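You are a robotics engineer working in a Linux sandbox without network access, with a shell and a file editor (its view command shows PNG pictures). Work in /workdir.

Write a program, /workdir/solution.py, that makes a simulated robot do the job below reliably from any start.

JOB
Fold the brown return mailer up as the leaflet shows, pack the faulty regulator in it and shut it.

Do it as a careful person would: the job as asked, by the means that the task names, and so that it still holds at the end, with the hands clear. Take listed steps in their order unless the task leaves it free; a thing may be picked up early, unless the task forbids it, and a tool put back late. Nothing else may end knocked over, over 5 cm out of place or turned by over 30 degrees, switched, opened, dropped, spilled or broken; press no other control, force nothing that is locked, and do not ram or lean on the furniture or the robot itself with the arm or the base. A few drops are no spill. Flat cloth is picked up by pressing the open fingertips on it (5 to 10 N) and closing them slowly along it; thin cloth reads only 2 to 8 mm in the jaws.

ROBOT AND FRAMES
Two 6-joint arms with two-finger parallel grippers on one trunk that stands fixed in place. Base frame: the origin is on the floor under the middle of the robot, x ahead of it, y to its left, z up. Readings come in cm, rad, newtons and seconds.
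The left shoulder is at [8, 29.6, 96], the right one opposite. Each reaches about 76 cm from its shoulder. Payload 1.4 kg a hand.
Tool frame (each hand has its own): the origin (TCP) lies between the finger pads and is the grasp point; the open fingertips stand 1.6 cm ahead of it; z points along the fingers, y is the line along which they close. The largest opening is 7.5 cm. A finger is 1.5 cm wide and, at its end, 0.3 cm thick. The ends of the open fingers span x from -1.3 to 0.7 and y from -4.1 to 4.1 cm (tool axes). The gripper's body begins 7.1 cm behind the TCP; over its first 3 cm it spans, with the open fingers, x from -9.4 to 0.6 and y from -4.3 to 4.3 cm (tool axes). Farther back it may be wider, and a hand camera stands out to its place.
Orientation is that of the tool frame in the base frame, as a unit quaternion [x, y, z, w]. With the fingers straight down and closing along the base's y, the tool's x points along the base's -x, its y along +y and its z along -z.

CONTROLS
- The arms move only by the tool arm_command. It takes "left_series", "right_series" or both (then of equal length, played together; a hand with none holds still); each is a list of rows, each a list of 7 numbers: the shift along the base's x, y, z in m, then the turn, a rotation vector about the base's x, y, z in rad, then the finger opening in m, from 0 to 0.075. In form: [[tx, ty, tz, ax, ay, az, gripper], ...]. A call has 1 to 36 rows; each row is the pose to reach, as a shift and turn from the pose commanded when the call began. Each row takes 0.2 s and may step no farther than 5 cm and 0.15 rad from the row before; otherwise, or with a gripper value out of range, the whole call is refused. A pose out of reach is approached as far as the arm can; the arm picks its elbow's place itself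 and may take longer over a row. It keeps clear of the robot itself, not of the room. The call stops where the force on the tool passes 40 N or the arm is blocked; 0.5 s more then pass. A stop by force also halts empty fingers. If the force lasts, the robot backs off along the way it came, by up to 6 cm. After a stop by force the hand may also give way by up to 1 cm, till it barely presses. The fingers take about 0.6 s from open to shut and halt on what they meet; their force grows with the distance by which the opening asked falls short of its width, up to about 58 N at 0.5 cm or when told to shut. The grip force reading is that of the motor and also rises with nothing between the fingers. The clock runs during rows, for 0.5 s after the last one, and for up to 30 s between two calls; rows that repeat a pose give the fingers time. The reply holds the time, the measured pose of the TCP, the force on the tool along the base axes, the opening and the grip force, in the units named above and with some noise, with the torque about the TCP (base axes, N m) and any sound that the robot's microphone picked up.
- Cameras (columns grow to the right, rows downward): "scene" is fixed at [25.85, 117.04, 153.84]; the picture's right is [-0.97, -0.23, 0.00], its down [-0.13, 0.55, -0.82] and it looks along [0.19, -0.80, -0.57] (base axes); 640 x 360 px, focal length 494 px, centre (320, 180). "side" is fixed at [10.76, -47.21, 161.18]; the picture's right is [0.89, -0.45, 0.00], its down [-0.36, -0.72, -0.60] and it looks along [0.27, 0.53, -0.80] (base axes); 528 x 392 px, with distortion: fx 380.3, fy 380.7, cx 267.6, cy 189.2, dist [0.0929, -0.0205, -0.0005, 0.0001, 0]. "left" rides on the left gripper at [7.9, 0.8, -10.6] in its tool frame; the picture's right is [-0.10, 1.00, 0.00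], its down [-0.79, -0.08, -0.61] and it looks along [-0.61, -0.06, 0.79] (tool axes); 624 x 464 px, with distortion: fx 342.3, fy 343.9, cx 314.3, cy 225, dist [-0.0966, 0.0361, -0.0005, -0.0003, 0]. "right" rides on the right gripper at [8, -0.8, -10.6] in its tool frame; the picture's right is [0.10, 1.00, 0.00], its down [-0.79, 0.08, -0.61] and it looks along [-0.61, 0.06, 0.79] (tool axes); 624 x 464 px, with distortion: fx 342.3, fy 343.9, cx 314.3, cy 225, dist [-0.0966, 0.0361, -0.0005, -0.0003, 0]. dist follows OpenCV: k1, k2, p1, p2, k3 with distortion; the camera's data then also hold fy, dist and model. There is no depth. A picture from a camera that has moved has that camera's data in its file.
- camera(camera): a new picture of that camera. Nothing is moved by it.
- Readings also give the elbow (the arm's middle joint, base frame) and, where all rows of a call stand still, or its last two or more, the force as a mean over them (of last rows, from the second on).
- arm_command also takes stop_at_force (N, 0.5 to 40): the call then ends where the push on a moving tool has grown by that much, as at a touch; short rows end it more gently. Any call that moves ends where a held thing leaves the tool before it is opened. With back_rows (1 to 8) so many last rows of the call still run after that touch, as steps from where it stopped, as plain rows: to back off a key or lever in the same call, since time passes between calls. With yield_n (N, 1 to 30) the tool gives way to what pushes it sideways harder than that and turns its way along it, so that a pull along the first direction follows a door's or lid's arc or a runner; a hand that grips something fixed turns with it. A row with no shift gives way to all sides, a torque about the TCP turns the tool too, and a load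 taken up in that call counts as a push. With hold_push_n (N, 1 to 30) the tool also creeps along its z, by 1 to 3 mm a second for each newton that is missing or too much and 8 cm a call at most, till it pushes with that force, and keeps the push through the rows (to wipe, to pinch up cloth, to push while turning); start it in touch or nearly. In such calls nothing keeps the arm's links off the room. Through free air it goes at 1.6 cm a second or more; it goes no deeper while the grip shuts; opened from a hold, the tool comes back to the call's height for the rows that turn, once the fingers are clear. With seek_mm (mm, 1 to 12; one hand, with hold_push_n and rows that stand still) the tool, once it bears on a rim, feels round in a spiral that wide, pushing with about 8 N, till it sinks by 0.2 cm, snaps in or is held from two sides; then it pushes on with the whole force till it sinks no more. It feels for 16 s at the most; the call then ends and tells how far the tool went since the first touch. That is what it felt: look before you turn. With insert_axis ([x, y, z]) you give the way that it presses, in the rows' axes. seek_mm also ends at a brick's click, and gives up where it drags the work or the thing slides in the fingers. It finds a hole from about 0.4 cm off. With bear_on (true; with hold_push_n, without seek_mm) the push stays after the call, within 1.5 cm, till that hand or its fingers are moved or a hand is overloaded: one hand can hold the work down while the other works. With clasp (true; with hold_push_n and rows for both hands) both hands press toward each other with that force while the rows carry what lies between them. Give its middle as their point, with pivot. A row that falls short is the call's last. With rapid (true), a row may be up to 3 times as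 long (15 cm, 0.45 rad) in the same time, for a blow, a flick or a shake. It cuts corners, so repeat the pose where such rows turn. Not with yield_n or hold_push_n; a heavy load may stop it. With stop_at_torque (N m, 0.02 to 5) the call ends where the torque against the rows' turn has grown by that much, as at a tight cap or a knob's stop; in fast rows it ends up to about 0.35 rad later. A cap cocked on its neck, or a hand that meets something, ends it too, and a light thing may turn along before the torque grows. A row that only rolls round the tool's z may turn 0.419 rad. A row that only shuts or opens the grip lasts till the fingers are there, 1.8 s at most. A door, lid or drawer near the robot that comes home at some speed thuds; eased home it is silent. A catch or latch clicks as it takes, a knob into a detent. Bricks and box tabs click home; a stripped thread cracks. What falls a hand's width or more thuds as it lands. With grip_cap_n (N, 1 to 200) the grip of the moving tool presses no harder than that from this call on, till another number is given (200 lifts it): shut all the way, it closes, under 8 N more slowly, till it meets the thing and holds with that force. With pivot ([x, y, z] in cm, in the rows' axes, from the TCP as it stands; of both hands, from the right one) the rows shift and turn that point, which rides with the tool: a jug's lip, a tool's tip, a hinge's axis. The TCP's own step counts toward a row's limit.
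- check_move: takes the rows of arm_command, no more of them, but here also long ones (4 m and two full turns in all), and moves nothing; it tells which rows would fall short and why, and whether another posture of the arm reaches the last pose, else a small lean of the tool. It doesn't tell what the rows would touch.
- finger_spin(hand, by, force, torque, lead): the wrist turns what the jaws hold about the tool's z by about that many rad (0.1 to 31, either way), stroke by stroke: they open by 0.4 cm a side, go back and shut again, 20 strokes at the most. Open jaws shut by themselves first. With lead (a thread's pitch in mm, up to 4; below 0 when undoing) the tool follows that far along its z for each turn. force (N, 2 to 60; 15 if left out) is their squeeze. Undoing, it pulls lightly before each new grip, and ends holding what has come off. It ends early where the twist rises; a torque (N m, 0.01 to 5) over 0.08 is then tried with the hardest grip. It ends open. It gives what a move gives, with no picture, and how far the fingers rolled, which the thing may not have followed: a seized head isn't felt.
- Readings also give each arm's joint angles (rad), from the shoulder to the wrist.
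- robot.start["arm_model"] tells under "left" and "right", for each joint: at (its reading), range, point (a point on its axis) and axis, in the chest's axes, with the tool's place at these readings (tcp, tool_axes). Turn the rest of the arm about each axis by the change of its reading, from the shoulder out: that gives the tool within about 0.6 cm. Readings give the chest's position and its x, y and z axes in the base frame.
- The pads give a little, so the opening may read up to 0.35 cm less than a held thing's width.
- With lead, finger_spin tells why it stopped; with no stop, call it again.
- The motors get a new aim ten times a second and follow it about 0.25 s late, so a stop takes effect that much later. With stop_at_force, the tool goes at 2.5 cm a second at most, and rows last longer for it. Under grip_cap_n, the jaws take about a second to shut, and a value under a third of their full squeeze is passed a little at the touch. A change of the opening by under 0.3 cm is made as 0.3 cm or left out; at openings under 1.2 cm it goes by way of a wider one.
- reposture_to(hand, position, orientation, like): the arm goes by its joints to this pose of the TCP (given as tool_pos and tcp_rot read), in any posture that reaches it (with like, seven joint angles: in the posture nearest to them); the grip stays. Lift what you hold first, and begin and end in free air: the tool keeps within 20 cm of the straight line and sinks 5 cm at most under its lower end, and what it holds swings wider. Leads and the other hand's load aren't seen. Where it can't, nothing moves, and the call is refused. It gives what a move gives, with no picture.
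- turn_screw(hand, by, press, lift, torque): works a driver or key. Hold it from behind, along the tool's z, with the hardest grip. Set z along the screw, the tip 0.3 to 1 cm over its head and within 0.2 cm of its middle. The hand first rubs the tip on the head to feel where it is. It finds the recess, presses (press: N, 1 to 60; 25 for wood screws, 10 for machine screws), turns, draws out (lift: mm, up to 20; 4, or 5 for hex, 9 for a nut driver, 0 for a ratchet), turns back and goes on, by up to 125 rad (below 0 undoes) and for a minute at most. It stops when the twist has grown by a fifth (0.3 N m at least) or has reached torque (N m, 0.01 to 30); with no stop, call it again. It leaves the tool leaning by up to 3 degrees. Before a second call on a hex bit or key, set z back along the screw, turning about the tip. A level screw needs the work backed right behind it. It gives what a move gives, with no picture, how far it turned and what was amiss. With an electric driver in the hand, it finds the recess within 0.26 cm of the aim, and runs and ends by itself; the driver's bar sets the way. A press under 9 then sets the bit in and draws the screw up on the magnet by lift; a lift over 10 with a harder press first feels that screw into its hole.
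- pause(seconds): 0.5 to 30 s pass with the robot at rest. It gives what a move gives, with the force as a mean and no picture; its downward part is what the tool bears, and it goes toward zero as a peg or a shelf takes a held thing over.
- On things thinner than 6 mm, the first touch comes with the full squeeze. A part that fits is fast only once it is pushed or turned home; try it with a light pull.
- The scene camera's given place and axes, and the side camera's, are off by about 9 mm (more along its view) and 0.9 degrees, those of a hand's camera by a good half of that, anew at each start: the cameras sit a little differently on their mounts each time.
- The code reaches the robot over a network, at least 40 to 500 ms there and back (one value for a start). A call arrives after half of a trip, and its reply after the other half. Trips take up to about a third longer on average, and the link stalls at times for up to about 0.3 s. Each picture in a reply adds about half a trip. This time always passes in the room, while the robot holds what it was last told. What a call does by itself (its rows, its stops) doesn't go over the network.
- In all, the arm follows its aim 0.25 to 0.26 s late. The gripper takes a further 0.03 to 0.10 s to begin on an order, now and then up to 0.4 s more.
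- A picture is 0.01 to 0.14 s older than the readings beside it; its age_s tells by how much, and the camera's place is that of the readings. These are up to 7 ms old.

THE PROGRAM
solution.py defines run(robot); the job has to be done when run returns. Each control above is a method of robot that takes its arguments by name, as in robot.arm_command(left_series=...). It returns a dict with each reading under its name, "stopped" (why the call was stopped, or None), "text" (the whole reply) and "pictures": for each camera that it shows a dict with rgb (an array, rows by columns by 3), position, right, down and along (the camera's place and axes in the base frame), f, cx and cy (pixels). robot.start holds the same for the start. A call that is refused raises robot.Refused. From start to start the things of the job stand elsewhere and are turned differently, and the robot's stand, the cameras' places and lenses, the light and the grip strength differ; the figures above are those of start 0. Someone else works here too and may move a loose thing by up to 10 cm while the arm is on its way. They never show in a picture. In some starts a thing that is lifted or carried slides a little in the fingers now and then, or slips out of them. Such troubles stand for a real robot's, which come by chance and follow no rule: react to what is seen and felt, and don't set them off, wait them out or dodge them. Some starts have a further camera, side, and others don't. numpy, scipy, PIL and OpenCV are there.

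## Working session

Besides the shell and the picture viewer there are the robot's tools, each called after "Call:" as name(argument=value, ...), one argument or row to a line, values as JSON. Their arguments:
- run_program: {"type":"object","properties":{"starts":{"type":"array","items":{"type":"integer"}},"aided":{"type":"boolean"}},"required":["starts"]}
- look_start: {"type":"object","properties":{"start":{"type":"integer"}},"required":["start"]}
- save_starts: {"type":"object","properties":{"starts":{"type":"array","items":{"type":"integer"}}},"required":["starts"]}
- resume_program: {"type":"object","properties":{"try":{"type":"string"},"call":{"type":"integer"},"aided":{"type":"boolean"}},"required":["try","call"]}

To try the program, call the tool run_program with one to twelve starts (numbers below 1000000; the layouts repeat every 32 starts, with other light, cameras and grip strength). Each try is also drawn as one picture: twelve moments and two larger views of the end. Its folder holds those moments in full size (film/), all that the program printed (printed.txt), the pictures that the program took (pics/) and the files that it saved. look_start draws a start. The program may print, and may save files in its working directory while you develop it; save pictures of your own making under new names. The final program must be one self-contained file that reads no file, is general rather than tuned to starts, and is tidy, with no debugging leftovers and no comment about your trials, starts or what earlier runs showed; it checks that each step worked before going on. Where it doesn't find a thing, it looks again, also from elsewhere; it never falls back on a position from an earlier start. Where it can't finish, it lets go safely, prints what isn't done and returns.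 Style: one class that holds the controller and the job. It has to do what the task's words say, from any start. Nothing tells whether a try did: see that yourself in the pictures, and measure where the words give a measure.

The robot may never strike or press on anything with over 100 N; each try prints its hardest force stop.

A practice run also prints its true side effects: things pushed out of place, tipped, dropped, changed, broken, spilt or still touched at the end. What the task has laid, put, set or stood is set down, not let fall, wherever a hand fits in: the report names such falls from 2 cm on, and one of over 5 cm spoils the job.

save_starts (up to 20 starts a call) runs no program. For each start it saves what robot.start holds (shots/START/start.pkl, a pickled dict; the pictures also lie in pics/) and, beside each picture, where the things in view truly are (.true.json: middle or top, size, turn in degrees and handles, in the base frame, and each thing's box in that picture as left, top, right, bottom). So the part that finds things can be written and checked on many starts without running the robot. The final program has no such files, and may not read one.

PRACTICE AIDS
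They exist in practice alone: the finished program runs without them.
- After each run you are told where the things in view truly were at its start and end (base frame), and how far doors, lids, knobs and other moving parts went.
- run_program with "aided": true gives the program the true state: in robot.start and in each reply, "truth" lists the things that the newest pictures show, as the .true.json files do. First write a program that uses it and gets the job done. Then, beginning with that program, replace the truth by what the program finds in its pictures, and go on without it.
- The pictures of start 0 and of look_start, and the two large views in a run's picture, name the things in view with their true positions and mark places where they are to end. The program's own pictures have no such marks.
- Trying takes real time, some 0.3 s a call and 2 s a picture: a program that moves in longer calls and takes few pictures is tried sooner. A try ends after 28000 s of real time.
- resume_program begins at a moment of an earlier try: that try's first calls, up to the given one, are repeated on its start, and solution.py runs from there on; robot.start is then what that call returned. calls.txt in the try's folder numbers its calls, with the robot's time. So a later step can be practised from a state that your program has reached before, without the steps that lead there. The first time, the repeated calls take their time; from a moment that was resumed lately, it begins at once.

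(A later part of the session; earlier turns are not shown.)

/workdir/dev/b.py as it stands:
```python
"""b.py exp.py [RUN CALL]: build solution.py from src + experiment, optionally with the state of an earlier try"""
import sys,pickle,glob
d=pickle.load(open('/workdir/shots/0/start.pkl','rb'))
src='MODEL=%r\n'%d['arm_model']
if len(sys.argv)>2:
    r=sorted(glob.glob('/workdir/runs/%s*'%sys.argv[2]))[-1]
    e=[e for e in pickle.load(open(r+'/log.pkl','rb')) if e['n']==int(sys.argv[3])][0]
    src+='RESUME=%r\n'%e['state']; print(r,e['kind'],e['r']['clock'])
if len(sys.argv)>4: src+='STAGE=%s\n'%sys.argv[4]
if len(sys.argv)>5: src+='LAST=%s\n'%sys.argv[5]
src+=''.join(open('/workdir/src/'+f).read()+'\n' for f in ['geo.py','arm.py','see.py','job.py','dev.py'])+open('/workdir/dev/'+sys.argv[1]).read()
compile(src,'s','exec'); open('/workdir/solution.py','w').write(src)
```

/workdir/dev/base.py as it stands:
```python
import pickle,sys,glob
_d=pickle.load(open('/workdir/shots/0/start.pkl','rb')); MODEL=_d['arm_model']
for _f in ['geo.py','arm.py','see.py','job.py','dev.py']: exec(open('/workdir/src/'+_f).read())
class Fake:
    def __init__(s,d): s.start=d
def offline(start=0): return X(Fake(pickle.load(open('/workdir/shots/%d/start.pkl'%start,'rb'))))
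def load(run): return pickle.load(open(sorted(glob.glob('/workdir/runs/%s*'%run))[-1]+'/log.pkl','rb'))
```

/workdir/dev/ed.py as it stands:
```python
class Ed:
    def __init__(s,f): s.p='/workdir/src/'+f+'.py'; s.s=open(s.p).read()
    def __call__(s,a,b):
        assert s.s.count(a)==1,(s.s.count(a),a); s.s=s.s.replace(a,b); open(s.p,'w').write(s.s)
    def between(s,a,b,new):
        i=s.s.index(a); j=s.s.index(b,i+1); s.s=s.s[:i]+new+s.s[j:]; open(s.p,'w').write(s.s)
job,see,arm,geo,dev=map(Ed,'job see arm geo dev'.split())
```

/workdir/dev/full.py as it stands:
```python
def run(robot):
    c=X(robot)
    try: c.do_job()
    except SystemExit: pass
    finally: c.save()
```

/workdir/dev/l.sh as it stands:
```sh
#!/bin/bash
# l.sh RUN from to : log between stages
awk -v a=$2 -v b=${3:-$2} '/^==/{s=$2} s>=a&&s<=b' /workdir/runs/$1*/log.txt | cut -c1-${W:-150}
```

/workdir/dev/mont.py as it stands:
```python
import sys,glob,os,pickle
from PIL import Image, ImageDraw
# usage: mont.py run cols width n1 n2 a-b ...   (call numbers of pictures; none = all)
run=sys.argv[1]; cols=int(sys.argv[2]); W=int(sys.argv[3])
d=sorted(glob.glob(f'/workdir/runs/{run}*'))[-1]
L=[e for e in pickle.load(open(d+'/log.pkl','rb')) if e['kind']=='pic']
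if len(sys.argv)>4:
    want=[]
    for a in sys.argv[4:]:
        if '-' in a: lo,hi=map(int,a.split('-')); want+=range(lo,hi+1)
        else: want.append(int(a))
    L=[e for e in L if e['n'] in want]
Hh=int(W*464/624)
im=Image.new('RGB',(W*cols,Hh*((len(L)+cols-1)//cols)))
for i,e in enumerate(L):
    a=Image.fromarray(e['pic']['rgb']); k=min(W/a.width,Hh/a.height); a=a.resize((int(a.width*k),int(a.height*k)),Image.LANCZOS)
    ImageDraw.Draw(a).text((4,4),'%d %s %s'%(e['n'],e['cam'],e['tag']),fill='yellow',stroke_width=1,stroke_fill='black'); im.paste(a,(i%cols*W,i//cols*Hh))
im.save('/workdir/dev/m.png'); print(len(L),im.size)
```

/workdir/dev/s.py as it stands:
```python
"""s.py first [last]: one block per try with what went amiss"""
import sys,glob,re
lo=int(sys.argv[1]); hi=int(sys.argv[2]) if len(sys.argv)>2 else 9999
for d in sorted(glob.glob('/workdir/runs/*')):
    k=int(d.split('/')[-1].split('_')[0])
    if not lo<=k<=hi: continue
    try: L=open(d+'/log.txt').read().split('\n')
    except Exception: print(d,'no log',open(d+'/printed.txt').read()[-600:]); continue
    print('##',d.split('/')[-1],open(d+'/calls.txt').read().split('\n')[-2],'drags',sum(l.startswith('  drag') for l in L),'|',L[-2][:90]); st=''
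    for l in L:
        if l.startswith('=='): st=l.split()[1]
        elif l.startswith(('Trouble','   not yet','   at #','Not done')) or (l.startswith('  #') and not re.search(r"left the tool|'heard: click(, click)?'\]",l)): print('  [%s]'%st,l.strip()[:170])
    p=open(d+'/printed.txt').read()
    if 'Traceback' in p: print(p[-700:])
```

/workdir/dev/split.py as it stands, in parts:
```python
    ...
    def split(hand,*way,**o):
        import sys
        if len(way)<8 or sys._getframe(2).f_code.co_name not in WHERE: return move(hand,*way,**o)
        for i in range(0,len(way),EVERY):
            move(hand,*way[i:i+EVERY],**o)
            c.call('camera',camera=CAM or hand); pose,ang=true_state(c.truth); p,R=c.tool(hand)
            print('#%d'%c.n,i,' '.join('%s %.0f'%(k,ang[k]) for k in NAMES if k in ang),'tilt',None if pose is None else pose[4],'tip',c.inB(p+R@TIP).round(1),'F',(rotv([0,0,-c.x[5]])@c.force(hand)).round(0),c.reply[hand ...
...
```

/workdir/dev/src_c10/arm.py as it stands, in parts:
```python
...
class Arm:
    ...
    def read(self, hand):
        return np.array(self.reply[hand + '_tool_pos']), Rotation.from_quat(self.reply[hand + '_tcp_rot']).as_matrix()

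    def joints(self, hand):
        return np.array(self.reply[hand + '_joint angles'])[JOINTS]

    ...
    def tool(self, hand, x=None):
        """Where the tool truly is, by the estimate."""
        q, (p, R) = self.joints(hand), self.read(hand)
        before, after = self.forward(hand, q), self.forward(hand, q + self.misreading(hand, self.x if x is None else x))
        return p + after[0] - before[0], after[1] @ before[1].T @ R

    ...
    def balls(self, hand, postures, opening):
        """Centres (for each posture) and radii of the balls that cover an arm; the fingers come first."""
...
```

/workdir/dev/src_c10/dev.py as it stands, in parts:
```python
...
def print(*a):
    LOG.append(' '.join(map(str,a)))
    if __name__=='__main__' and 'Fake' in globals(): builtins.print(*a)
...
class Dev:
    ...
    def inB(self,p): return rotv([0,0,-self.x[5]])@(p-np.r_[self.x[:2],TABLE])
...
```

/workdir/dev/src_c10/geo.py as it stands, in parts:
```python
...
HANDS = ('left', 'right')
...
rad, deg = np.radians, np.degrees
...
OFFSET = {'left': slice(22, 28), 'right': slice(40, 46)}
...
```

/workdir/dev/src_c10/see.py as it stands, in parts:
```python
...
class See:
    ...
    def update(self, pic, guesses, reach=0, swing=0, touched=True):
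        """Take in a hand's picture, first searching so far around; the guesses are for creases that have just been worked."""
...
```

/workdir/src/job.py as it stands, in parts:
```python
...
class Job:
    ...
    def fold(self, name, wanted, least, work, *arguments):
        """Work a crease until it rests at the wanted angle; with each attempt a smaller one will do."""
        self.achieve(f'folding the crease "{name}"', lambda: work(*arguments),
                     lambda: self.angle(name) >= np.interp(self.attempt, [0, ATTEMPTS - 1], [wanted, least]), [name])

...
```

```bash
cd /workdir && bash dev/l.sh 082_start14 20 20 | cut -c1-100
```

```text
== 20 folding the crease "lid" 306
#309 r (42.0 11.9 -85) err(1.0 -0.5 -1.2) wingL 93 | front=90 841/26 83%244 s12 
   plan right back tilt 8 margin 0.16 gap -0.3 2 6
#312 r (41.8 11.8 -85) err(0.8 -0.6 -1.2)  |  450/7 97%117 s12 
#315 l (41.8 11.8 -86) err(1.0 -0.6 -0.8)  |  264/6 91%60 s1 
#317 0 lid 3 tuck 78 tilt 0.0 tip [ 4.5  3.6 17.3] F [1. 2. 1.] 5.1
#319 2 lid 9 tuck 93 tilt 0.0 tip [ 4.5  2.4 15.7] F [4. 6. 2.] 4.79
#321 4 lid 15 tuck 100 tilt 0.0 tip [ 4.5  1.4 14.6] F [4. 4. 2.] 4.51
#323 6 lid 20 tuck 106 tilt 0.0 tip [ 4.5  0.7 13.6] F [-2. -4.  1.] 4.22
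#325 8 lid 26 tuck 116 tilt 0.0 tip [ 4.5  0.3 12.6] F [1. 3. 6.] 3.71
#327 10 lid 37 tuck 118 tilt 0.0 tip [ 4.5 -0.8 11.4] F [1. 2. 4.] 3.71
#329 12 lid 45 tuck 123 tilt 0.0 tip [ 4.5 -1.4 10.4] F [3. 2. 1.] 3.43
#331 14 lid 52 tuck 130 tilt 0.0 tip [ 4.7 -1.9  9.5] F [ 3.  4. -0.] 3.16
#333 16 lid 58 tuck 130 tilt 0.0 tip [ 4.7 -2.3  8.8] F [ 0. -1.  3.] 2.99
#335 18 lid 63 tuck 128 tilt 0.0 tip [ 4.6 -2.5  8. ] F [-1. -2.  6.] 3.03
#336 peek l  lid 63 tuck 128 F [-1.35 -2.    5.7 ] w 3.03
#338 peek l  lid 70 tuck 118 F [0.11 0.19 4.5 ] w 3.67
#341 peek l  lid 91 tuck 88 F [ 0.12 -1.11 14.7 ] w 5.03
#347 l (41.3 11.8 -87) err(1.0 -0.6 -0.2)  | lid=89 473/5 91%263 s11 f0.81
The regulator is packed and the mailer is shut.
```

```bash
cd /workdir && cat > dev/e.py <<'EOF'
exec(open('/workdir/dev/ed.py').read())
job("126 + 2 * self.attempt","124 + 3 * self.attempt")
job("self.fold('wing' + side, 86, 78, self.fold_wing, side)","self.fold('wing' + side, 83, 78, self.fold_wing, side)")
EOF
python3 dev/e.py && python3 dev/b.py full.py; bash dev/l.sh 073_start15 12 12 | cut -c1-150
```

```text
== 12 rolling in a side wall 240
#242 r (43.5 27.1 -80) err(-0.7 0.4 0.8) front 52 | front=54 1047/11 83%283 s20 
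#245 l (43.9 27.1 -80) err(-0.3 0.4 0.5)  |  730/6 89%219 s5 
   pinch 0.22
#249 r (40.7 27.3 -81) err(-0.2 0.6 0.8) front 89 |  546/3 82%270 s18 f0.35
#251 r (40.5 27.3 -81) err(-0.4 0.6 0.6)  |  149/3 69%198 s4 
#256 r (40.8 27.2 -82) err(-0.0 0.6 1.0) back 92 |  497/9 90%233 s7 
#262 peek r  outerR 90 topR 98 innerR 36 F [ 2.86 -1.84  3.4 ] w 3.72
#264 peek r  topR 87 innerR 78 frontearR 89 F [-3.75  2.68  6.7 ] w 1.79
#267 peek r tilt 1 topR 70 innerR 108 F [ 3.06 -3.89 12.4 ] w 1.12
#269 peek r   F [-1.12 -0.74 19.8 ] w 1.12
#271 peek r   F [ 3.1  -5.62 25.4 ] w 1.09
#274 peek r   F [-3.57 -0.88  9.8 ] w 1.04
#276 peek r   F [-3.92  2.2  18.9 ] w 1.04
#278 peek r   F [-3.1  -2.47 23.3 ] w 1.04
#281 peek r   F [-4.95  4.08 10.8 ] w 1.09
#283 peek r   F [ 2.71 -3.54 17.  ] w 1.06
#285 peek r   F [ 1.38 -3.64 20.6 ] w 1.06
#288 peek r   F [-7.14  4.3  10.1 ] w 1.01
#290 peek r   F [-5.63  1.55 17.2 ] w 1.01
#292 peek r  topR 75 F [-2.61 -1.94 21.3 ] w 0.98
#295 r (40.2 26.6 -82) err(0.3 0.8 0.8) innerR 102 | outerR!(90)=79 topR!(77)=53 innerR!(102)=63 449/3 74%286 s21 f0.34
   not yet rolling in a side wall [79, 53, 63]
#297 r (39.9 26.7 -82) err(0.0 0.9 0.9) topR 78 | outerR!(90)=80 topR!(78)=52 innerR!(102)=64 130/3 85%134 s7 
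#302 r (39.6 26.4 -83) err(-0.3 0.6 0.1)  | outerR!(90)=79 topR!(78)=53 innerR!(101)=64 582/15 82%169 s3 
#305 peek r   F [ 2.69 -1.84  0.1 ] w 3.7
#307 peek r  topR 80 F [-5.05  5.66  0.2 ] w 0.92
  #308 ['heard: click, click']
#311 r (39.6 26.0 -82) err(-0.2 0.3 1.2) innerR 98 | topR!(81)=90 innerR!(98)=90 629/7 94%97 s3 
#314 peek r  topR 92 innerR 89 F [-0.72 -1.62 22.1 ] w 0.0
```

Call:
run_program(
  starts=[17,18,19,20,22,23],
  aided=true,
)

```text
start 17: the program ran to its end; ended at 986 s after 363 calls; force stops 0; side effects: none; picture: runs/083_start17/film.png
truly, at the start (base frame, cm): brown return mailer middle [40.9, 6.8, 74.1], turned -77.0 degrees; faulty regulator middle [54.7, -33.8, 76.0], turned 29.0 degrees; brown return mailer inside top [41.3, 6.9, 74.3], turned -77.0 degrees; brown return mailer left inner wall middle [36.8, 24.2, 74.1], turned to 0.0 degrees (shut 90.0, open 0.0); brown return mailer left wall top middle [37.4, 21.4, 74.1], turned to 0.0 degrees (shut 90.0, open 0.0); regulator tray middle [54.4, -33.9, 74.7], turned 29.0 degrees; brown return mailer left outer wall middle [38.1, 18.5, 74.1], turned to -0.0 degrees (shut 90.0, open 0.0); brown return mailer left front ear middle [30.3, 16.0, 74.1], turned to -0.0 degrees (shut 90.0, open 0.0); brown return mailer left back ear middle [46.2, 19.8, 74.1], turned to 0.0 degrees (shut 90.0, open 0.0)
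truly, at the end (base frame, cm): brown return mailer middle [42.6, 12.2, 74.1], turned -88.0 degrees; faulty regulator middle [43.2, 12.4, 75.9], turned 93.0 degrees; brown return mailer inside top [43.0, 12.2, 74.3], turned -88.0 degrees; regulator tray middle [54.4, -34.0, 74.7], turned 29.0 degrees; brown return mailer left wall top middle [42.3, 21.2, 79.4], turned to 92.5 degrees (shut 90.0, open 0.0); brown return mailer left front ear middle [39.1, 21.1, 76.7], turned to 89.5 degrees (shut 90.0, open 0.0); brown return mailer left outer wall middle [42.3, 21.5, 76.8], turned to 89.5 degrees (shut 90.0, open 0.0); brown return mailer left inner wall middle [42.3, 20.8, 76.8], turned to 86.8 degrees (shut 90.0, open 0.0); brown return mailer left lid wing middle [42.3, 20.3, 77.3], turned to 91.4 degrees (shut 90.0, open 0.0); brown return mailer left back ear middle [45.4, 21.3, 76.6], turned to 89.5 degrees (shut 90.0, open 0.0); brown return mailer front wall middle [36.9, 12.0, 76.8], turned to 89.1 degrees (shut 90.0, open 0.0); brown return mailer tuck flap middle [37.2, 12.0, 76.7], turned to 88.5 degrees (shut 90.0, open 0.0); brown return mailer lid middle [42.7, 12.2, 79.2], turned to 91.0 degrees (shut 90.0, open 0.0); brown return mailer back wall middle [48.2, 12.4, 76.8], turned to 91.4 degrees (shut 90.0, open 0.0)
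truly, parts that move: brown return mailer left inner wall turns from 90 (shut) to 0 (open) degrees: 0 at the start, 0 to 110.2 on the way, 86.8 at the end; brown return mailer left wall top turns from 90 (shut) to 0 (open) degrees: 0 at the start, 0 to 98.3 on the way, 92.5 at the end; brown return mailer left outer wall turns from 90 (shut) to 0 (open) degrees: -0 at the start, -0 to 90.5 on the way, 89.5 at the end; brown return mailer left front ear turns from 90 (shut) to 0 (open) degrees: -0 at the start, -0 to 164.3 on the way, 89.5 at the end; brown return mailer left back ear turns from 90 (shut) to 0 (open) degrees: 0 at the start, -44.1 to 145.2 on the way, 89.5 at the end; brown return mailer front wall turns from 90 (shut) to 0 (open) degrees: 0 at the start, 0 to 95.3 on the way, 89.1 at the end; brown return mailer back wall turns from 90 (shut) to 0 (open) degrees: -0 at the start, -0.1 to 150.5 on the way, 91.4 at the end; brown return mailer right front ear turns from 90 (shut) to 0 (open) degrees: -0 at the start, -0 to 158.6 on the way, 89.5 at the end
20 363 The regulator is packed and the mailer is shut.

start 18: the program ran to its end; ended at 943 s after 350 calls; force stops 0; side effects: none; picture: runs/083_start18/film.png
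truly, at the start (base frame, cm): brown return mailer middle [42.5, 12.3, 74.1], turned -110.0 degrees; faulty regulator middle [53.0, -15.9, 76.0], turned 98.0 degrees; brown return mailer inside top [42.8, 12.1, 74.3], turned -110.0 degrees; brown return mailer front wall middle [34.7, 15.1, 74.1], turned to 0.0 degrees (shut 90.0, open 0.0); brown return mailer left front ear middle [38.8, 25.8, 74.1], turned to -0.0 degrees (shut 90.0, open 0.0); brown return mailer left outer wall middle [46.7, 23.5, 74.1], turned to -0.0 degrees (shut 90.0, open 0.0); brown return mailer left wall top middle [47.7, 26.3, 74.1], turned to 0.0 degrees (shut 90.0, open 0.0); brown return mailer right front ear middle [30.8, 4.4, 74.1], turned to -0.0 degrees (shut 90.0, open 0.0); brown return mailer left inner wall middle [48.7, 29.0, 74.1], turned to 0.0 degrees (shut 90.0, open 0.0); brown return mailer back wall middle [50.3, 9.4, 74.1], turned to -0.0 degrees (shut 90.0, open 0.0); brown return mailer right outer wall middle [38.3, 1.0, 74.1], turned to -0.0 degrees (shut 90.0, open 0.0); brown return mailer left back ear middle [54.1, 20.2, 74.1], turned to 0.0 degrees (shut 90.0, open 0.0); brown return mailer right wall top middle [37.3, -1.8, 74.1], turned to 0.0 degrees (shut 90.0, open 0.0); brown return mailer right back ear middle [46.1, -1.3, 74.1], turned to 0.0 degrees (shut 90.0, open 0.0); brown return mailer right inner wall middle [36.2, -4.5, 74.1], turned to 0.0 degrees (shut 90.0, open 0.0); brown return mailer lid middle [57.9, 6.5, 74.1], turned to -0.0 degrees (shut 90.0, open 0.0)
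truly, at the end (base frame, cm): brown return mailer middle [39.7, 10.3, 74.1], turned -88.0 degrees; faulty regulator middle [40.1, 10.1, 75.9], turned 90.0 degrees; brown return mailer inside top [40.1, 10.3, 74.3], turned -88.0 degrees; brown return mailer left wall top middle [39.4, 19.3, 79.4], turned to 90.6 degrees (shut 90.0, open 0.0); brown return mailer left front ear middle [36.2, 19.2, 76.7], turned to 89.5 degrees (shut 90.0, open 0.0); brown return mailer left outer wall middle [39.4, 19.7, 76.8], turned to 89.5 degrees (shut 90.0, open 0.0); brown return mailer left inner wall middle [39.4, 19.0, 76.8], turned to 88.7 degrees (shut 90.0, open 0.0); brown return mailer left lid wing middle [39.4, 18.6, 77.3], turned to 88.8 degrees (shut 90.0, open 0.0); brown return mailer left back ear middle [42.5, 19.4, 76.6], turned to 89.5 degrees (shut 90.0, open 0.0); regulator tray middle [53.1, -16.3, 74.7], turned 98.0 degrees; brown return mailer lid middle [39.7, 10.3, 79.2], turned to 91.0 degrees (shut 90.0, open 0.0); brown return mailer front wall middle [34.0, 10.1, 76.8], turned to 89.1 degrees (shut 90.0, open 0.0); brown return mailer tuck flap middle [34.3, 10.1, 76.7], turned to 88.5 degrees (shut 90.0, open 0.0); brown return mailer back wall middle [45.3, 10.5, 76.8], turned to 91.4 degrees (shut 90.0, open 0.0)
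truly, parts that move: brown return mailer front wall turns from 90 (shut) to 0 (open) degrees: 0 at the start, 0 to 91.5 on the way, 89.1 at the end; brown return mailer left front ear turns from 90 (shut) to 0 (open) degrees: -0 at the start, -0 to 161.5 on the way, 89.5 at the end; brown return mailer left outer wall turns from 90 (shut) to 0 (open) degrees: -0 at the start, -0 to 90.5 on the way, 89.5 at the end; brown return mailer left wall top turns from 90 (shut) to 0 (open) degrees: 0 at the start, -0.1 to 99.1 on the way, 90.6 at the end; brown return mailer right front ear turns from 90 (shut) to 0 (open) degrees: -0 at the start, -0.1 to 154.5 on the way, 89.5 at the end; brown return mailer left inner wall turns from 90 (shut) to 0 (open) degrees: 0 at the start, -0.1 to 110.2 on the way, 88.7 at the end; brown return mailer back wall turns from 90 (shut) to 0 (open) degrees: -0 at the start, -0.1 to 153.4 on the way, 91.4 at the end; brown return mailer right outer wall turns from 90 (shut) to 0 (open) degrees: -0 at the start, -0 to 90.5 on the way, 89.5 at the end
20 350 The regulator is packed and the mailer is shut.

start 19: the program ran to its end; ended at 725 s after 269 calls; force stops 0; side effects: none; picture: runs/083_start19/film.png
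truly, at the start (base frame, cm): brown return mailer middle [49.5, 19.9, 74.1], turned -32.0 degrees; faulty regulator middle [53.4, -25.6, 76.0], turned -50.0 degrees; brown return mailer inside top [49.7, 20.3, 74.3], turned -32.0 degrees; brown return mailer front wall middle [45.0, 13.0, 74.1], turned to 0.0 degrees (shut 90.0, open 0.0); brown return mailer left inner wall middle [34.4, 29.6, 74.1], turned to 0.0 degrees (shut 90.0, open 0.0); brown return mailer right front ear middle [54.8, 6.9, 74.1], turned to -0.0 degrees (shut 90.0, open 0.0); regulator tray middle [53.1, -25.3, 74.7], turned -50.0 degrees; brown return mailer left front ear middle [35.4, 19.2, 74.1], turned to -0.0 degrees (shut 90.0, open 0.0); brown return mailer left wall top middle [36.9, 28.0, 74.1], turned to 0.0 degrees (shut 90.0, open 0.0); brown return mailer left back ear middle [44.2, 33.0, 74.1], turned to 0.0 degrees (shut 90.0, open 0.0); brown return mailer left outer wall middle [39.4, 26.4, 74.1], turned to -0.0 degrees (shut 90.0, open 0.0); brown return mailer left lid wing middle [49.9, 39.3, 74.1], turned to 0.0 degrees (shut 90.0, open 0.0); brown return mailer right outer wall middle [59.6, 13.5, 74.1], turned to -0.0 degrees (shut 90.0, open 0.0); brown return mailer right wall top middle [62.1, 11.9, 74.1], turned to 0.0 degrees (shut 90.0, open 0.0); brown return mailer right inner wall middle [64.6, 10.3, 74.1], turned to 0.0 degrees (shut 90.0, open 0.0)
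truly, at the end (base frame, cm): brown return mailer middle [45.2, 11.7, 74.1], turned -88.0 degrees; faulty regulator middle [53.4, -25.6, 76.0], turned -50.0 degrees; brown return mailer inside top [45.6, 11.7, 74.3], turned -88.0 degrees; brown return mailer left inner wall middle [44.6, 29.6, 74.2], turned to -0.0 degrees (shut 90.0, open 0.0); brown return mailer left wall top middle [44.7, 26.6, 74.2], turned to -0.0 degrees (shut 90.0, open 0.0); brown return mailer left front ear middle [39.7, 20.1, 77.6], turned to 99.1 degrees (shut 90.0, open 0.0); brown return mailer left lid wing middle [51.1, 22.0, 85.0], turned to 0.3 degrees (shut 90.0, open 0.0); regulator tray middle [53.1, -25.3, 74.7], turned -50.0 degrees; brown return mailer left outer wall middle [44.8, 23.7, 74.2], turned to 0.2 degrees (shut 90.0, open 0.0); brown return mailer left back ear middle [48.2, 21.0, 76.8], turned to 85.6 degrees (shut 90.0, open 0.0); brown return mailer tuck flap middle [51.2, 11.9, 92.6], turned to 18.9 degrees (shut 90.0, open 0.0); brown return mailer front wall middle [38.0, 11.4, 76.2], turned to 52.7 degrees (shut 90.0, open 0.0); brown return mailer lid middle [51.5, 11.9, 84.9], turned to -0.9 degrees (shut 90.0, open 0.0)
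truly, parts that move: brown return mailer front wall turns from 90 (shut) to 0 (open) degrees: 0 at the start, 0 to 90.7 on the way, 52.7 at the end; brown return mailer left inner wall turns from 90 (shut) to 0 (open) degrees: 0 at the start, 0 to 0 on the way, -0 at the end; brown return mailer right front ear turns from 90 (shut) to 0 (open) degrees: -0 at the start, -0 to 157.9 on the way, 89.1 at the end; brown return mailer left front ear turns from 90 (shut) to 0 (open) degrees: -0 at the start, -0 to 166.8 on the way, 99.1 at the end; brown return mailer left wall top turns from 90 (shut) to 0 (open) degrees: 0 at the start, 0 to 0 on the way, -0 at the end; brown return mailer left back ear turns from 90 (shut) to 0 (open) degrees: 0 at the start, -43.4 to 145.1 on the way, 85.6 at the end; brown return mailer left outer wall turns from 90 (shut) to 0 (open) degrees: -0 at the start, -0.1 to 5.1 on the way, 0.2 at the end; brown return mailer left lid wing turns from 90 (shut) to 0 (open) degrees: 0 at the start, 0 to 0.5 on the way, 0.3 at the end
12 269 #268 l (45.4 11.0 -89) err(0.2 -0.7 -0.8) front 53 back 87 | front=52 innerR!(24)=-3 1222/52 73%277 s15

start 20: the program ran to its end; ended at 935 s after 347 calls; force stops 0; side effects: none; picture: runs/083_start20/film.png
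truly, at the start (base frame, cm): brown return mailer middle [46.5, 22.1, 74.1], turned -34.0 degrees; faulty regulator middle [60.0, -11.6, 76.0], turned 126.0 degrees; brown return mailer inside top [46.7, 22.5, 74.3], turned -34.0 degrees; brown return mailer left front ear middle [32.4, 21.9, 74.1], turned to -0.0 degrees (shut 90.0, open 0.0); brown return mailer left wall top middle [34.1, 30.6, 74.1], turned to -0.0 degrees (shut 90.0, open 0.0); brown return mailer left inner wall middle [31.7, 32.2, 74.1], turned to -0.0 degrees (shut 90.0, open 0.0); brown return mailer left outer wall middle [36.6, 28.9, 74.1], turned to -0.0 degrees (shut 90.0, open 0.0); brown return mailer front wall middle [41.8, 15.3, 74.1], turned to 0.0 degrees (shut 90.0, open 0.0); brown return mailer left back ear middle [41.6, 35.3, 74.1], turned to 0.0 degrees (shut 90.0, open 0.0); brown return mailer back wall middle [51.2, 29.0, 74.1], turned to -0.0 degrees (shut 90.0, open 0.0); brown return mailer left lid wing middle [47.5, 41.5, 74.1], turned to 0.0 degrees (shut 90.0, open 0.0); brown return mailer right front ear middle [51.3, 8.9, 74.1], turned to -0.0 degrees (shut 90.0, open 0.0); brown return mailer lid middle [55.8, 35.7, 74.1], turned to -0.0 degrees (shut 90.0, open 0.0); brown return mailer right outer wall middle [56.4, 15.3, 74.1], turned to -0.0 degrees (shut 90.0, open 0.0); brown return mailer right back ear middle [60.6, 22.4, 74.1], turned to 0.0 degrees (shut 90.0, open 0.0); brown return mailer right wall top middle [58.8, 13.7, 74.1], turned to 0.0 degrees (shut 90.0, open 0.0)
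truly, at the end (base frame, cm): brown return mailer middle [41.7, 12.5, 74.1], turned -87.0 degrees; faulty regulator middle [42.2, 12.1, 75.9], turned -86.0 degrees; brown return mailer inside top [42.1, 12.5, 74.3], turned -87.0 degrees; brown return mailer left wall top middle [41.1, 21.5, 79.4], turned to 92.1 degrees (shut 90.0, open 0.0); brown return mailer left front ear middle [37.9, 21.3, 76.7], turned to 89.5 degrees (shut 90.0, open 0.0); brown return mailer left outer wall middle [41.1, 21.9, 76.8], turned to 89.5 degrees (shut 90.0, open 0.0); brown return mailer left inner wall middle [41.2, 21.1, 76.8], turned to 87.1 degrees (shut 90.0, open 0.0); brown return mailer left lid wing middle [41.2, 20.6, 77.3], turned to 92.1 degrees (shut 90.0, open 0.0); brown return mailer left back ear middle [44.3, 21.7, 76.6], turned to 89.5 degrees (shut 90.0, open 0.0); brown return mailer lid middle [41.7, 12.5, 79.2], turned to 91.0 degrees (shut 90.0, open 0.0); brown return mailer front wall middle [36.0, 12.2, 76.8], turned to 89.1 degrees (shut 90.0, open 0.0); brown return mailer tuck flap middle [36.3, 12.2, 76.7], turned to 88.5 degrees (shut 90.0, open 0.0); brown return mailer back wall middle [47.3, 12.9, 76.8], turned to 91.4 degrees (shut 90.0, open 0.0)
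truly, parts that move: brown return mailer left front ear turns from 90 (shut) to 0 (open) degrees: -0 at the start, -0 to 162.5 on the way, 89.5 at the end; brown return mailer left wall top turns from 90 (shut) to 0 (open) degrees: -0 at the start, -0 to 98.3 on the way, 92.1 at the end; brown return mailer left inner wall turns from 90 (shut) to 0 (open) degrees: -0 at the start, -0 to 110.9 on the way, 87.1 at the end; brown return mailer left outer wall turns from 90 (shut) to 0 (open) degrees: -0 at the start, -0.1 to 90.5 on the way, 89.5 at the end; brown return mailer front wall turns from 90 (shut) to 0 (open) degrees: 0 at the start, 0 to 92.2 on the way, 89.1 at the end; brown return mailer left back ear turns from 90 (shut) to 0 (open) degrees: 0 at the start, -52.3 to 148.6 on the way, 89.5 at the end; brown return mailer back wall turns from 90 (shut) to 0 (open) degrees: -0 at the start, -0.1 to 152.8 on the way, 91.4 at the end; brown return mailer left lid wing turns from 90 (shut) to 0 (open) degrees: 0 at the start, 0 to 154.4 on the way, 92.1 at the end
20 347 The regulator is packed and the mailer is shut.

start 22: the program ran to its end; ended at 762 s after 299 calls; force stops 0; side effects: none; picture: runs/083_start22/film.png
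truly, at the start (base frame, cm): brown return mailer middle [39.6, 12.2, 74.1], turned -113.0 degrees; faulty regulator middle [41.7, -22.3, 76.0], turned 58.0 degrees; brown return mailer inside top [40.0, 12.1, 74.3], turned -113.0 degrees; brown return mailer front wall middle [32.0, 15.4, 74.1], turned to 0.0 degrees (shut 90.0, open 0.0); brown return mailer left front ear middle [36.5, 25.9, 74.1], turned to -0.0 degrees (shut 90.0, open 0.0); brown return mailer left outer wall middle [44.2, 23.3, 74.1], turned to -0.0 degrees (shut 90.0, open 0.0); brown return mailer left wall top middle [45.4, 26.1, 74.1], turned to 0.0 degrees (shut 90.0, open 0.0); brown return mailer right front ear middle [27.6, 4.8, 74.1], turned to -0.0 degrees (shut 90.0, open 0.0); brown return mailer back wall middle [47.3, 9.0, 74.1], turned to -0.0 degrees (shut 90.0, open 0.0); brown return mailer right outer wall middle [35.0, 1.1, 74.1], turned to -0.0 degrees (shut 90.0, open 0.0); brown return mailer left inner wall middle [46.5, 28.8, 74.1], turned to 0.0 degrees (shut 90.0, open 0.0); brown return mailer left back ear middle [51.5, 19.7, 74.1], turned to 0.0 degrees (shut 90.0, open 0.0); brown return mailer right wall top middle [33.8, -1.6, 74.1], turned to 0.0 degrees (shut 90.0, open 0.0); brown return mailer right back ear middle [42.7, -1.5, 74.1], turned to 0.0 degrees (shut 90.0, open 0.0); brown return mailer right inner wall middle [32.7, -4.3, 74.1], turned to 0.0 degrees (shut 90.0, open 0.0); brown return mailer lid middle [54.8, 5.9, 74.1], turned to -0.0 degrees (shut 90.0, open 0.0)
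truly, at the end (base frame, cm): brown return mailer middle [42.3, 11.8, 74.1], turned -85.0 degrees; faulty regulator middle [41.7, -22.3, 76.0], turned 58.0 degrees; brown return mailer inside top [42.7, 11.8, 74.3], turned -85.0 degrees; brown return mailer left inner wall middle [40.6, 29.6, 74.2], turned to -0.0 degrees (shut 90.0, open 0.0); regulator tray middle [41.5, -22.6, 74.7], turned 58.0 degrees; brown return mailer left wall top middle [40.9, 26.7, 74.2], turned to 0.2 degrees (shut 90.0, open 0.0); brown return mailer left lid wing middle [47.4, 22.5, 85.1], turned to 0.2 degrees (shut 90.0, open 0.0); brown return mailer left front ear middle [36.4, 19.9, 77.6], turned to 99.3 degrees (shut 90.0, open 0.0); brown return mailer left outer wall middle [41.2, 23.8, 74.2], turned to 0.1 degrees (shut 90.0, open 0.0); brown return mailer left back ear middle [44.7, 21.3, 76.8], turned to 85.7 degrees (shut 90.0, open 0.0); brown return mailer tuck flap middle [47.9, 12.3, 92.6], turned to 18.3 degrees (shut 90.0, open 0.0); brown return mailer lid middle [48.3, 12.4, 84.9], turned to -0.1 degrees (shut 90.0, open 0.0); brown return mailer front wall middle [35.2, 11.1, 76.3], turned to 55.3 degrees (shut 90.0, open 0.0)
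truly, parts that move: brown return mailer front wall turns from 90 (shut) to 0 (open) degrees: 0 at the start, 0 to 95.1 on the way, 55.3 at the end; brown return mailer left front ear turns from 90 (shut) to 0 (open) degrees: -0 at the start, -0.1 to 167.2 on the way, 99.3 at the end; brown return mailer left outer wall turns from 90 (shut) to 0 (open) degrees: -0 at the start, -0 to 5.3 on the way, 0.1 at the end; brown return mailer left wall top turns from 90 (shut) to 0 (open) degrees: 0 at the start, 0 to 0.3 on the way, 0.2 at the end; brown return mailer right front ear turns from 90 (shut) to 0 (open) degrees: -0 at the start, -0 to 153.9 on the way, 89.1 at the end; brown return mailer back wall turns from 90 (shut) to 0 (open) degrees: -0 at the start, -0 to 151.1 on the way, 87.9 at the end; brown return mailer right outer wall turns from 90 (shut) to 0 (open) degrees: -0 at the start, -0.1 to 89.4 on the way, 47.4 at the end; brown return mailer left inner wall turns from 90 (shut) to 0 (open) degrees: 0 at the start, 0 to 0 on the way, -0 at the end
12 299 #298 l (43.4 11.1 -86) err(1.1 -0.7 -1.1) front 55 back 88 | front=55 innerR!(18)=-1 1207/62 76%236 s10

start 23: the program ran to its end; ended at 969 s after 350 calls; force stops 0; side effects: none; picture: runs/083_start23/film.png
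truly, at the start (base frame, cm): brown return mailer middle [49.2, 24.4, 74.1], turned -77.0 degrees; faulty regulator middle [58.2, -8.5, 76.0], turned -45.0 degrees; brown return mailer inside top [49.6, 24.5, 74.3], turned -77.0 degrees; brown return mailer front wall middle [41.1, 22.6, 74.1], turned to 0.0 degrees (shut 90.0, open 0.0); brown return mailer left front ear middle [38.7, 33.8, 74.1], turned to -0.0 degrees (shut 90.0, open 0.0); brown return mailer right front ear middle [43.8, 11.4, 74.1], turned to -0.0 degrees (shut 90.0, open 0.0); brown return mailer left outer wall middle [46.5, 36.1, 74.1], turned to -0.0 degrees (shut 90.0, open 0.0); brown return mailer left wall top middle [45.8, 39.0, 74.1], turned to 0.0 degrees (shut 90.0, open 0.0); brown return mailer left inner wall middle [45.2, 41.9, 74.1], turned to 0.0 degrees (shut 90.0, open 0.0); brown return mailer right outer wall middle [51.8, 12.7, 74.1], turned to -0.0 degrees (shut 90.0, open 0.0); brown return mailer right wall top middle [52.5, 9.8, 74.1], turned to 0.0 degrees (shut 90.0, open 0.0); brown return mailer back wall middle [57.3, 26.3, 74.1], turned to -0.0 degrees (shut 90.0, open 0.0); brown return mailer left back ear middle [54.6, 37.4, 74.1], turned to 0.0 degrees (shut 90.0, open 0.0); brown return mailer right inner wall middle [53.2, 7.0, 74.1], turned to 0.0 degrees (shut 90.0, open 0.0); brown return mailer right back ear middle [59.7, 15.1, 74.1], turned to 0.0 degrees (shut 90.0, open 0.0); brown return mailer lid middle [65.2, 28.1, 74.1], turned to -0.0 degrees (shut 90.0, open 0.0)
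truly, at the end (base frame, cm): brown return mailer middle [41.2, 10.8, 74.1], turned -85.0 degrees; faulty regulator middle [41.7, 12.1, 75.9], turned 84.0 degrees; brown return mailer inside top [41.6, 10.9, 74.3], turned -85.0 degrees; brown return mailer left wall top middle [40.4, 19.8, 79.4], turned to 92.4 degrees (shut 90.0, open 0.0); brown return mailer left front ear middle [37.2, 19.6, 76.7], turned to 89.5 degrees (shut 90.0, open 0.0); brown return mailer left outer wall middle [40.4, 20.2, 76.8], turned to 89.5 degrees (shut 90.0, open 0.0); brown return mailer left inner wall middle [40.5, 19.5, 76.8], turned to 86.8 degrees (shut 90.0, open 0.0); brown return mailer left lid wing middle [40.5, 18.9, 77.3], turned to 92.8 degrees (shut 90.0, open 0.0); brown return mailer left back ear middle [43.5, 20.1, 76.6], turned to 89.5 degrees (shut 90.0, open 0.0); brown return mailer lid middle [41.2, 10.8, 79.2], turned to 91.0 degrees (shut 90.0, open 0.0); brown return mailer front wall middle [35.5, 10.4, 76.8], turned to 89.1 degrees (shut 90.0, open 0.0); brown return mailer tuck flap middle [35.8, 10.4, 76.7], turned to 88.5 degrees (shut 90.0, open 0.0); brown return mailer back wall middle [46.8, 11.3, 76.8], turned to 91.4 degrees (shut 90.0, open 0.0)
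truly, parts that move: brown return mailer front wall turns from 90 (shut) to 0 (open) degrees: 0 at the start, 0 to 91.9 on the way, 89.1 at the end; brown return mailer left front ear turns from 90 (shut) to 0 (open) degrees: -0 at the start, -0 to 167.1 on the way, 89.5 at the end; brown return mailer right front ear turns from 90 (shut) to 0 (open) degrees: -0 at the start, -0 to 153.6 on the way, 89.5 at the end; brown return mailer left outer wall turns from 90 (shut) to 0 (open) degrees: -0 at the start, -0.1 to 90.5 on the way, 89.5 at the end; brown return mailer left wall top turns from 90 (shut) to 0 (open) degrees: 0 at the start, 0 to 98.7 on the way, 92.4 at the end; brown return mailer left inner wall turns from 90 (shut) to 0 (open) degrees: 0 at the start, 0 to 109.6 on the way, 86.8 at the end; brown return mailer right outer wall turns from 90 (shut) to 0 (open) degrees: -0 at the start, -0 to 90.5 on the way, 89.5 at the end; brown return mailer right wall top turns from 90 (shut) to 0 (open) degrees: 0 at the start, 0 to 99.4 on the way, 93.3 at the end
20 350 The regulator is packed and the mailer is shut.
```

```bash
cd /workdir && bash dev/l.sh 083_start19 12 12 | cut -c1-140; echo; bash dev/l.sh 083_start22 12 12 | cut -c1-140 | head -40; python3 dev/s.py 083 | cut -c1-160 | head -60
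```

```text
== 12 rolling in a side wall 180
#182 r (45.0 11.5 -83) err(-0.4 -0.4 -0.9) front 52 | front=53 1266/8 78%237 s15 
#185 l (45.4 11.2 -83) err(-0.0 -0.7 -0.6)  |  685/23 91%216 s5 
   pinch 0.23
#189 r (42.0 11.5 -85) err(-0.5 -0.2 -2.0) front 89 |  729/12 88%227 s4 f0.36
#191 r (42.5 11.2 -84) err(0.0 -0.5 -1.3)  |  200/2 87%184 s9 
#196 r (42.5 11.3 -85) err(-0.0 -0.4 -1.8) back 90 |  445/23 91%225 s4 
#202 peek r  outerR 89 topR 98 innerR 40 frontearR 91 F [-0.66  1.76  1.3 ] w 3.7
  #203 ['right hand out of reach, approached as far as the arm can: row 3 (row 3: the arm would meet the other arm; sho']
Trouble while rolling in a side wall: a hand fell short of its aim
   at #203 <lambda>>lock_side>roll_in>move>go
#208 l (43.8 11.3 -87) err(0.2 -0.5 -0.9) front 52 back 86 innerR 24 | front=51 innerR!(24)=0 1204/49 72%287 s23 
#211 l (44.0 11.4 -87) err(0.4 -0.4 -1.1)  | outerR=-3 topR=-1 innerR!(24)=-2 933/32 77%403 s9 f0.46
#214 l (43.9 11.2 -87) err(0.3 -0.6 -1.2) outerR 39 | outerR!(39)=-3 innerR!(24)=-2 776/22 82%221 s5 
   pinch 0.22
#218 r (43.8 11.3 -88) err(0.1 -0.4 -1.6) front 90 | innerR!(24)=-2 559/18 84%214 s6 f0.32
#220 r (43.7 11.2 -89) err(-0.0 -0.5 -2.3) topR 47 | topR!(47)=-1 innerR!(24)=-2 204/5 47%183 s1 
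#225 r (43.7 11.2 -89) err(0.1 -0.4 -1.7) back 90 | outerR!(40)=-3 topR!(47)=-1 innerR!(24)=-2 200/275 43%205 s2 f0.14
Trouble while rolling in a side wall: the mailer is not as expected
   at #225 <lambda>>lock_side>roll_in>approach>look
#228 l (45.4 11.0 -90) err(0.1 -0.6 -1.3) front 53 | front=53 innerR!(24)=-2 1186/55 72%282 s18 
#231 l (45.6 11.2 -90) err(0.3 -0.4 -1.2)  | outerR=-4 topR=-2 innerR!(24)=-2 919/25 75%393 s5 f0.45
#234 l (45.6 11.0 -90) err(0.3 -0.6 -1.1)  | outerR!(40)=-4 innerR!(24)=-2 752/21 80%221 s4 
   pinch 0.22
#238 r (42.5 11.1 -85) err(0.3 -0.5 -1.8) front 90 back 85 |  583/19 84%201 s12 f0.31
#240 r (42.4 10.9 -86) err(0.2 -0.7 -2.1)  | topR!(47)=-3 innerR!(24)=-2 190/3 46%187 s1 
#245 r (42.4 10.9 -86) err(0.2 -0.7 -2.1) back 90 | outerR!(40)=-4 topR!(47)=-3 innerR!(24)=-2 206/289 41%202 s2 f0.16
Trouble while rolling in a side wall: the mailer is not as expected
   at #245 <lambda>>lock_side>roll_in>approach>look
#248 l (43.8 11.1 -87) err(0.2 -0.7 -1.2) front 53 back 87 | front=52 innerR!(24)=-2 1201/45 78%276 s14 
#251 l (43.9 11.3 -87) err(0.3 -0.5 -1.1)  | outerR=-1 topR=-3 innerR!(24)=-3 930/25 77%403 s3 f0.47
#254 l (43.9 11.1 -87) err(0.3 -0.7 -1.1)  | outerR!(40)=-1 innerR!(24)=-3 771/16 83%222 s2 
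   pinch 0.22
#258 r (43.9 11.1 -87) err(0.1 -0.5 -1.3) front 91 |  562/21 83%209 s7 f0.35
#260 r (43.9 10.8 -88) err(0.1 -0.8 -1.6)  | topR!(47)=-3 innerR!(24)=-3 208/6 46%189 s2 
#265 r (43.9 10.8 -88) err(0.2 -0.7 -1.6) back 90 | outerR!(40)=-1 topR!(47)=-3 innerR!(24)=-3 209/277 42%202 s3 f0.18
Trouble while rolling in a side wall: the mailer is not as expected
   at #265 <lambda>>lock_side>roll_in>approach>look
Not done: rolling in a side wall, and all that comes after it.
#268 l (45.4 11.0 -89) err(0.2 -0.7 -0.8) front 53 back 87 | front=52 innerR!(24)=-3 1222/52 73%277 s15 

== 12 rolling in a side wall 218
#220 r (44.3 11.5 -85) err(0.5 -0.6 -1.7) front 55 | front=57 1254/23 77%256 s16 
#223 l (44.7 11.3 -85) err(0.9 -0.8 -1.1)  |  619/35 88%170 s5 
   pinch 0.23
#227 r (44.8 11.4 -85) err(0.9 -0.6 -2.0) front 90 |  695/6 74%247 s3 f0.34
#229 r (45.1 11.3 -85) err(1.2 -0.7 -1.8)  |  277/6 82%205 s10 
#234 r (45.2 11.7 -85) err(1.4 -0.3 -1.1) back 91 |  551/8 85%240 s9 
  #238 ['right hand out of reach, approached as far as the arm can: row 27 (row 27: the arm would meet the other arm; s']
Trouble while rolling in a side wall: a hand fell short of its aim
   at #238 <lambda>>lock_side>roll_in>move>go
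#243 l (46.3 11.7 -87) err(1.3 -0.6 -1.0) front 55 back 87 innerR 18 | front=54 innerR!(18)=0 1192/54 82%227 s16 
#246 l (46.4 11.7 -87) err(1.4 -0.6 -1.2) topR 53 | outerR=-13 topR!(53)=-1 innerR!(18)=-0 799/30 73%387 s7 f0.39
#249 l (46.3 11.8 -87) err(1.3 -0.5 -1.4) outerR 48 | outerR!(48)=-13 innerR!(18)=0 663/95 79%204 s4 
   pinch 0.21
#253 r (42.3 11.2 -85) err(1.1 -0.4 -2.1) front 90 back 85 | innerR!(18)=0 704/27 58%266 s8 f0.26
#255 r (42.2 11.2 -85) err(1.0 -0.4 -2.4)  | topR!(53)=-1 innerR!(18)=0 276/52 42%222 s1 
#260 r (42.2 11.2 -85) err(1.1 -0.3 -1.9) back 91 | outerR!(48)=-13 topR!(53)=-1 innerR!(18)=0 278/326 8%270 s17 f0.13
Trouble while rolling in a side wall: the mailer is not as expected
   at #260 <lambda>>lock_side>roll_in>approach>look
#263 l (43.7 11.2 -86) err(1.3 -0.6 -1.1) front 55 back 87 | front=54 innerR!(18)=0 1211/64 79%237 s14 
#266 l (43.7 11.3 -86) err(1.3 -0.5 -1.1)  | outerR=-10 topR!(53)=-1 innerR!(18)=0 849/26 74%395 s3 f0.44
#269 l (43.6 11.4 -86) err(1.2 -0.4 -1.1)  | outerR!(48)=-10 innerR!(18)=-0 677/105 76%196 s3 
   plan left front tilt 0 margin 0.39 gap -0.0 10 11
   pinch 0.21
#273 r (43.7 11.2 -86) err(1.1 -0.5 -1.9) front 91 | innerR!(18)=-1 692/18 68%248 s8 f0.32
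#275 r (43.7 11.2 -86) err(1.1 -0.5 -1.9)  | topR!(53)=-1 innerR!(18)=-1 281/53 22%217 s7 f0.20
Trouble while rolling in a side wall: the mailer is not as expected
   at #275 <lambda>>lock_side>roll_in>square_back_wall>approach>look
#278 l (45.1 11.2 -87) err(1.1 -0.7 -1.3) front 55 back 85 | front=54 innerR!(18)=-0 1193/59 79%246 s12 
#281 l (45.2 11.2 -87) err(1.2 -0.7 -1.2)  | outerR=-11 topR!(53)=-1 innerR!(18)=-1 807/29 74%398 s3 f0.44
#284 l (45.2 11.4 -87) err(1.2 -0.5 -1.2)  | outerR!(48)=-11 innerR!(18)=-1 674/104 75%203 s2 
   pinch 0.21
#288 r (42.2 11.2 -85) err(1.2 -0.5 -2.1) front 90 | innerR!(18)=-1 728/26 64%250 s4 f0.32
#290 r (42.1 11.3 -85) err(1.1 -0.4 -2.1)  | topR!(53)=-1 innerR!(18)=-1 284/50 43%222 s1 
#295 r (42.1 11.3 -85) err(1.1 -0.4 -1.5) back 91 | outerR!(47)=-11 topR!(53)=-1 innerR!(18)=-1 267/348 44%198 s5 f0.14
Trouble while rolling in a side wall: the mailer is not as expected
   at #295 <lambda>>lock_side>roll_in>approach>look
Not done: rolling in a side wall, and all that comes after it.
#298 l (43.4 11.1 -86) err(1.1 -0.7 -1.1) front 55 back 88 | front=55 innerR!(18)=-1 1207/62 76%236 s10 
## 083_start17 363 986.3 s arm_command drags 4 | The regulator is packed and the mailer is shut.
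  [7] Trouble while folding the crease "front": the fingers did not take the card
  [7] at #129 <lambda>>raise_front_wall>check_pinch
## 083_start18 350 942.7 s arm_command drags 4 | The regulator is packed and the mailer is shut.
  [9] not yet folding the crease "backearR" [1]
## 083_start19 269 725.1 s arm_command drags 4 | #268 l (45.4 11.0 -89) err(0.2 -0.7 -0.8) front 53 back 87 | front=52 innerR!(24)=-3 1222/
  [12] #203 ['right hand out of reach, approached as far as the arm can: row 3 (row 3: the arm would meet the other arm; sho']
  [12] Trouble while rolling in a side wall: a hand fell short of its aim
  [12] at #203 <lambda>>lock_side>roll_in>move>go
  [12] Trouble while rolling in a side wall: the mailer is not as expected
  [12] at #225 <lambda>>lock_side>roll_in>approach>look
  [12] Trouble while rolling in a side wall: the mailer is not as expected
  [12] at #245 <lambda>>lock_side>roll_in>approach>look
  [12] Trouble while rolling in a side wall: the mailer is not as expected
  [12] at #265 <lambda>>lock_side>roll_in>approach>look
  [12] Not done: rolling in a side wall, and all that comes after it.
## 083_start20 347 935.0 s arm_command drags 3 | The regulator is packed and the mailer is shut.
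  [14] #263 ['the right forearm leant on something, up to 6 N']
  [14] #265 ['the right forearm leant on something, up to 7 N']
  [14] #266 ['the right forearm leant on something, up to 5 N']
## 083_start22 299 762.0 s arm_command drags 6 | #298 l (43.4 11.1 -86) err(1.1 -0.7 -1.1) front 55 back 88 | front=55 innerR!(18)=-1 1207/
  [7] Trouble while folding the crease "front": the fingers did not take the card
  [7] at #149 <lambda>>raise_front_wall>check_pinch
  [12] #238 ['right hand out of reach, approached as far as the arm can: row 27 (row 27: the arm would meet the other arm; s']
  [12] Trouble while rolling in a side wall: a hand fell short of its aim
  [12] at #238 <lambda>>lock_side>roll_in>move>go
  [12] Trouble while rolling in a side wall: the mailer is not as expected
  [12] at #260 <lambda>>lock_side>roll_in>approach>look
  [12] Trouble while rolling in a side wall: the mailer is not as expected
  [12] at #275 <lambda>>lock_side>roll_in>square_back_wall>approach>look
  [12] Trouble while rolling in a side wall: the mailer is not as expected
  [12] at #295 <lambda>>lock_side>roll_in>approach>look
  [12] Not done: rolling in a side wall, and all that comes after it.
## 083_start23 350 968.5 s arm_command drags 4 | The regulator is packed and the mailer is shut.
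  [14] #259 ['the right forearm leant on something, up to 6 N']
  [14] #261 ['the right forearm leant on something, up to 7 N']
  [14] #262 ['the right forearm leant on something, up to 6 N']
  [17] not yet folding the crease "wingR" [33]
```

```bash
cd /workdir && cat > dev/t.py <<'EOF'
exec(open('/workdir/dev/base.py').read())
import builtins
for run,n in (('083_start19',203),('083_start22',238)):
    L=load(run); c=offline(21); e=[e for e in L if e['n']==n][0]
    c.__dict__.update(pickle.loads(e['state'])); c.reply=e['r']
    builtins.print([l for l in e['r']['text'].split('\n') if 'reach' in l])
    a,ra=c.balls('right',c.joints('right')[None],c.opening['right']); b,rb=c.balls('left',c.joints('left')[None],0.2)
    a2,_=c.balls('right',c.joints('right')[None]+c.x[OFFSET['right']],c.opening['right']); b2,_=c.balls('left',c.joints('left')[None]+c.x[OFFSET['left']],0.2)
    for A,B in ((a,b),(a2,b2)):
        D=np.linalg.norm(A[0][:,None]-B[0][None],axis=-1)-ra[:,None]-rb[None]
        i,j=np.unravel_index(D.argmin(),D.shape); builtins.print('gap',D.min(),i,j,c.inB(A[0,i]),c.inB(B[0,j]))
    for h in HANDS: builtins.print(h,c.inB(c.tool(h)[0]),deg(c.joints(h)),deg(c.x[OFFSET[h]]))
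EOF
python3 dev/t.py; python3 dev/mont.py 083_start19 2 620 202 208; ls runs/083_start19/film | head -20
```

```text
['right hand out of reach, approached as far as the arm can: row 3 (row 3: the arm would meet the other arm; short by 0.0 cm and 0.052 rad)']
gap 0.9695307720391932 19 23 [ 4.96 -1.6  14.04] [ 0.81 -2.46 14.6 ]
gap 2.355525746450909 21 14 [ 6.5  -3.86 12.2 ] [ 0.75 -4.94 12.4 ]
left [-3.69 -6.08  3.73] [ 22.12  25.38 123.87  19.02  67.38 -64.8 ] [ 0.63 -0.25  0.26 -0.63  0.66  5.2 ]
right [ 8.26 -1.41  3.38] [ 46.12  46.93  86.8   22.12 106.11  35.12] [-2.07  0.25  0.17  2.72 -2.56  2.45]
['right hand out of reach, approached as far as the arm can: row 27 (row 27: the arm would meet the other arm; short by 0.3 cm and 0.017 rad)']
gap 1.0846654527406787 29 14 [ 2.97 -5.36 11.56] [-0.31 -5.44 11.78]
gap 1.334342138212102 29 14 [ 4.04 -4.54 11.39] [ 0.63 -4.98 12.24]
left [-3.87 -6.19  3.61] [ 19.42  29.79 116.88  26.41  67.72 -61.42] [ 0.81 -0.1  -0.21 -2.99 -0.42 -1.34]
right [ 7.59 -1.47  4.32] [ 45.38  53.11  72.82  34.49 107.37  36.78] [-1.82  0.32 -0.09 -0.06 -1.76 -1.1 ]
2 (1240, 461)
00_0s.png
01_25s.png
02_55s.png
03_82s.png
04_110s.png
05_146s.png
06_203s.png
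07_285s.png
08_361s.png
09_458s.png
10_615s.png
11_725s.png
```

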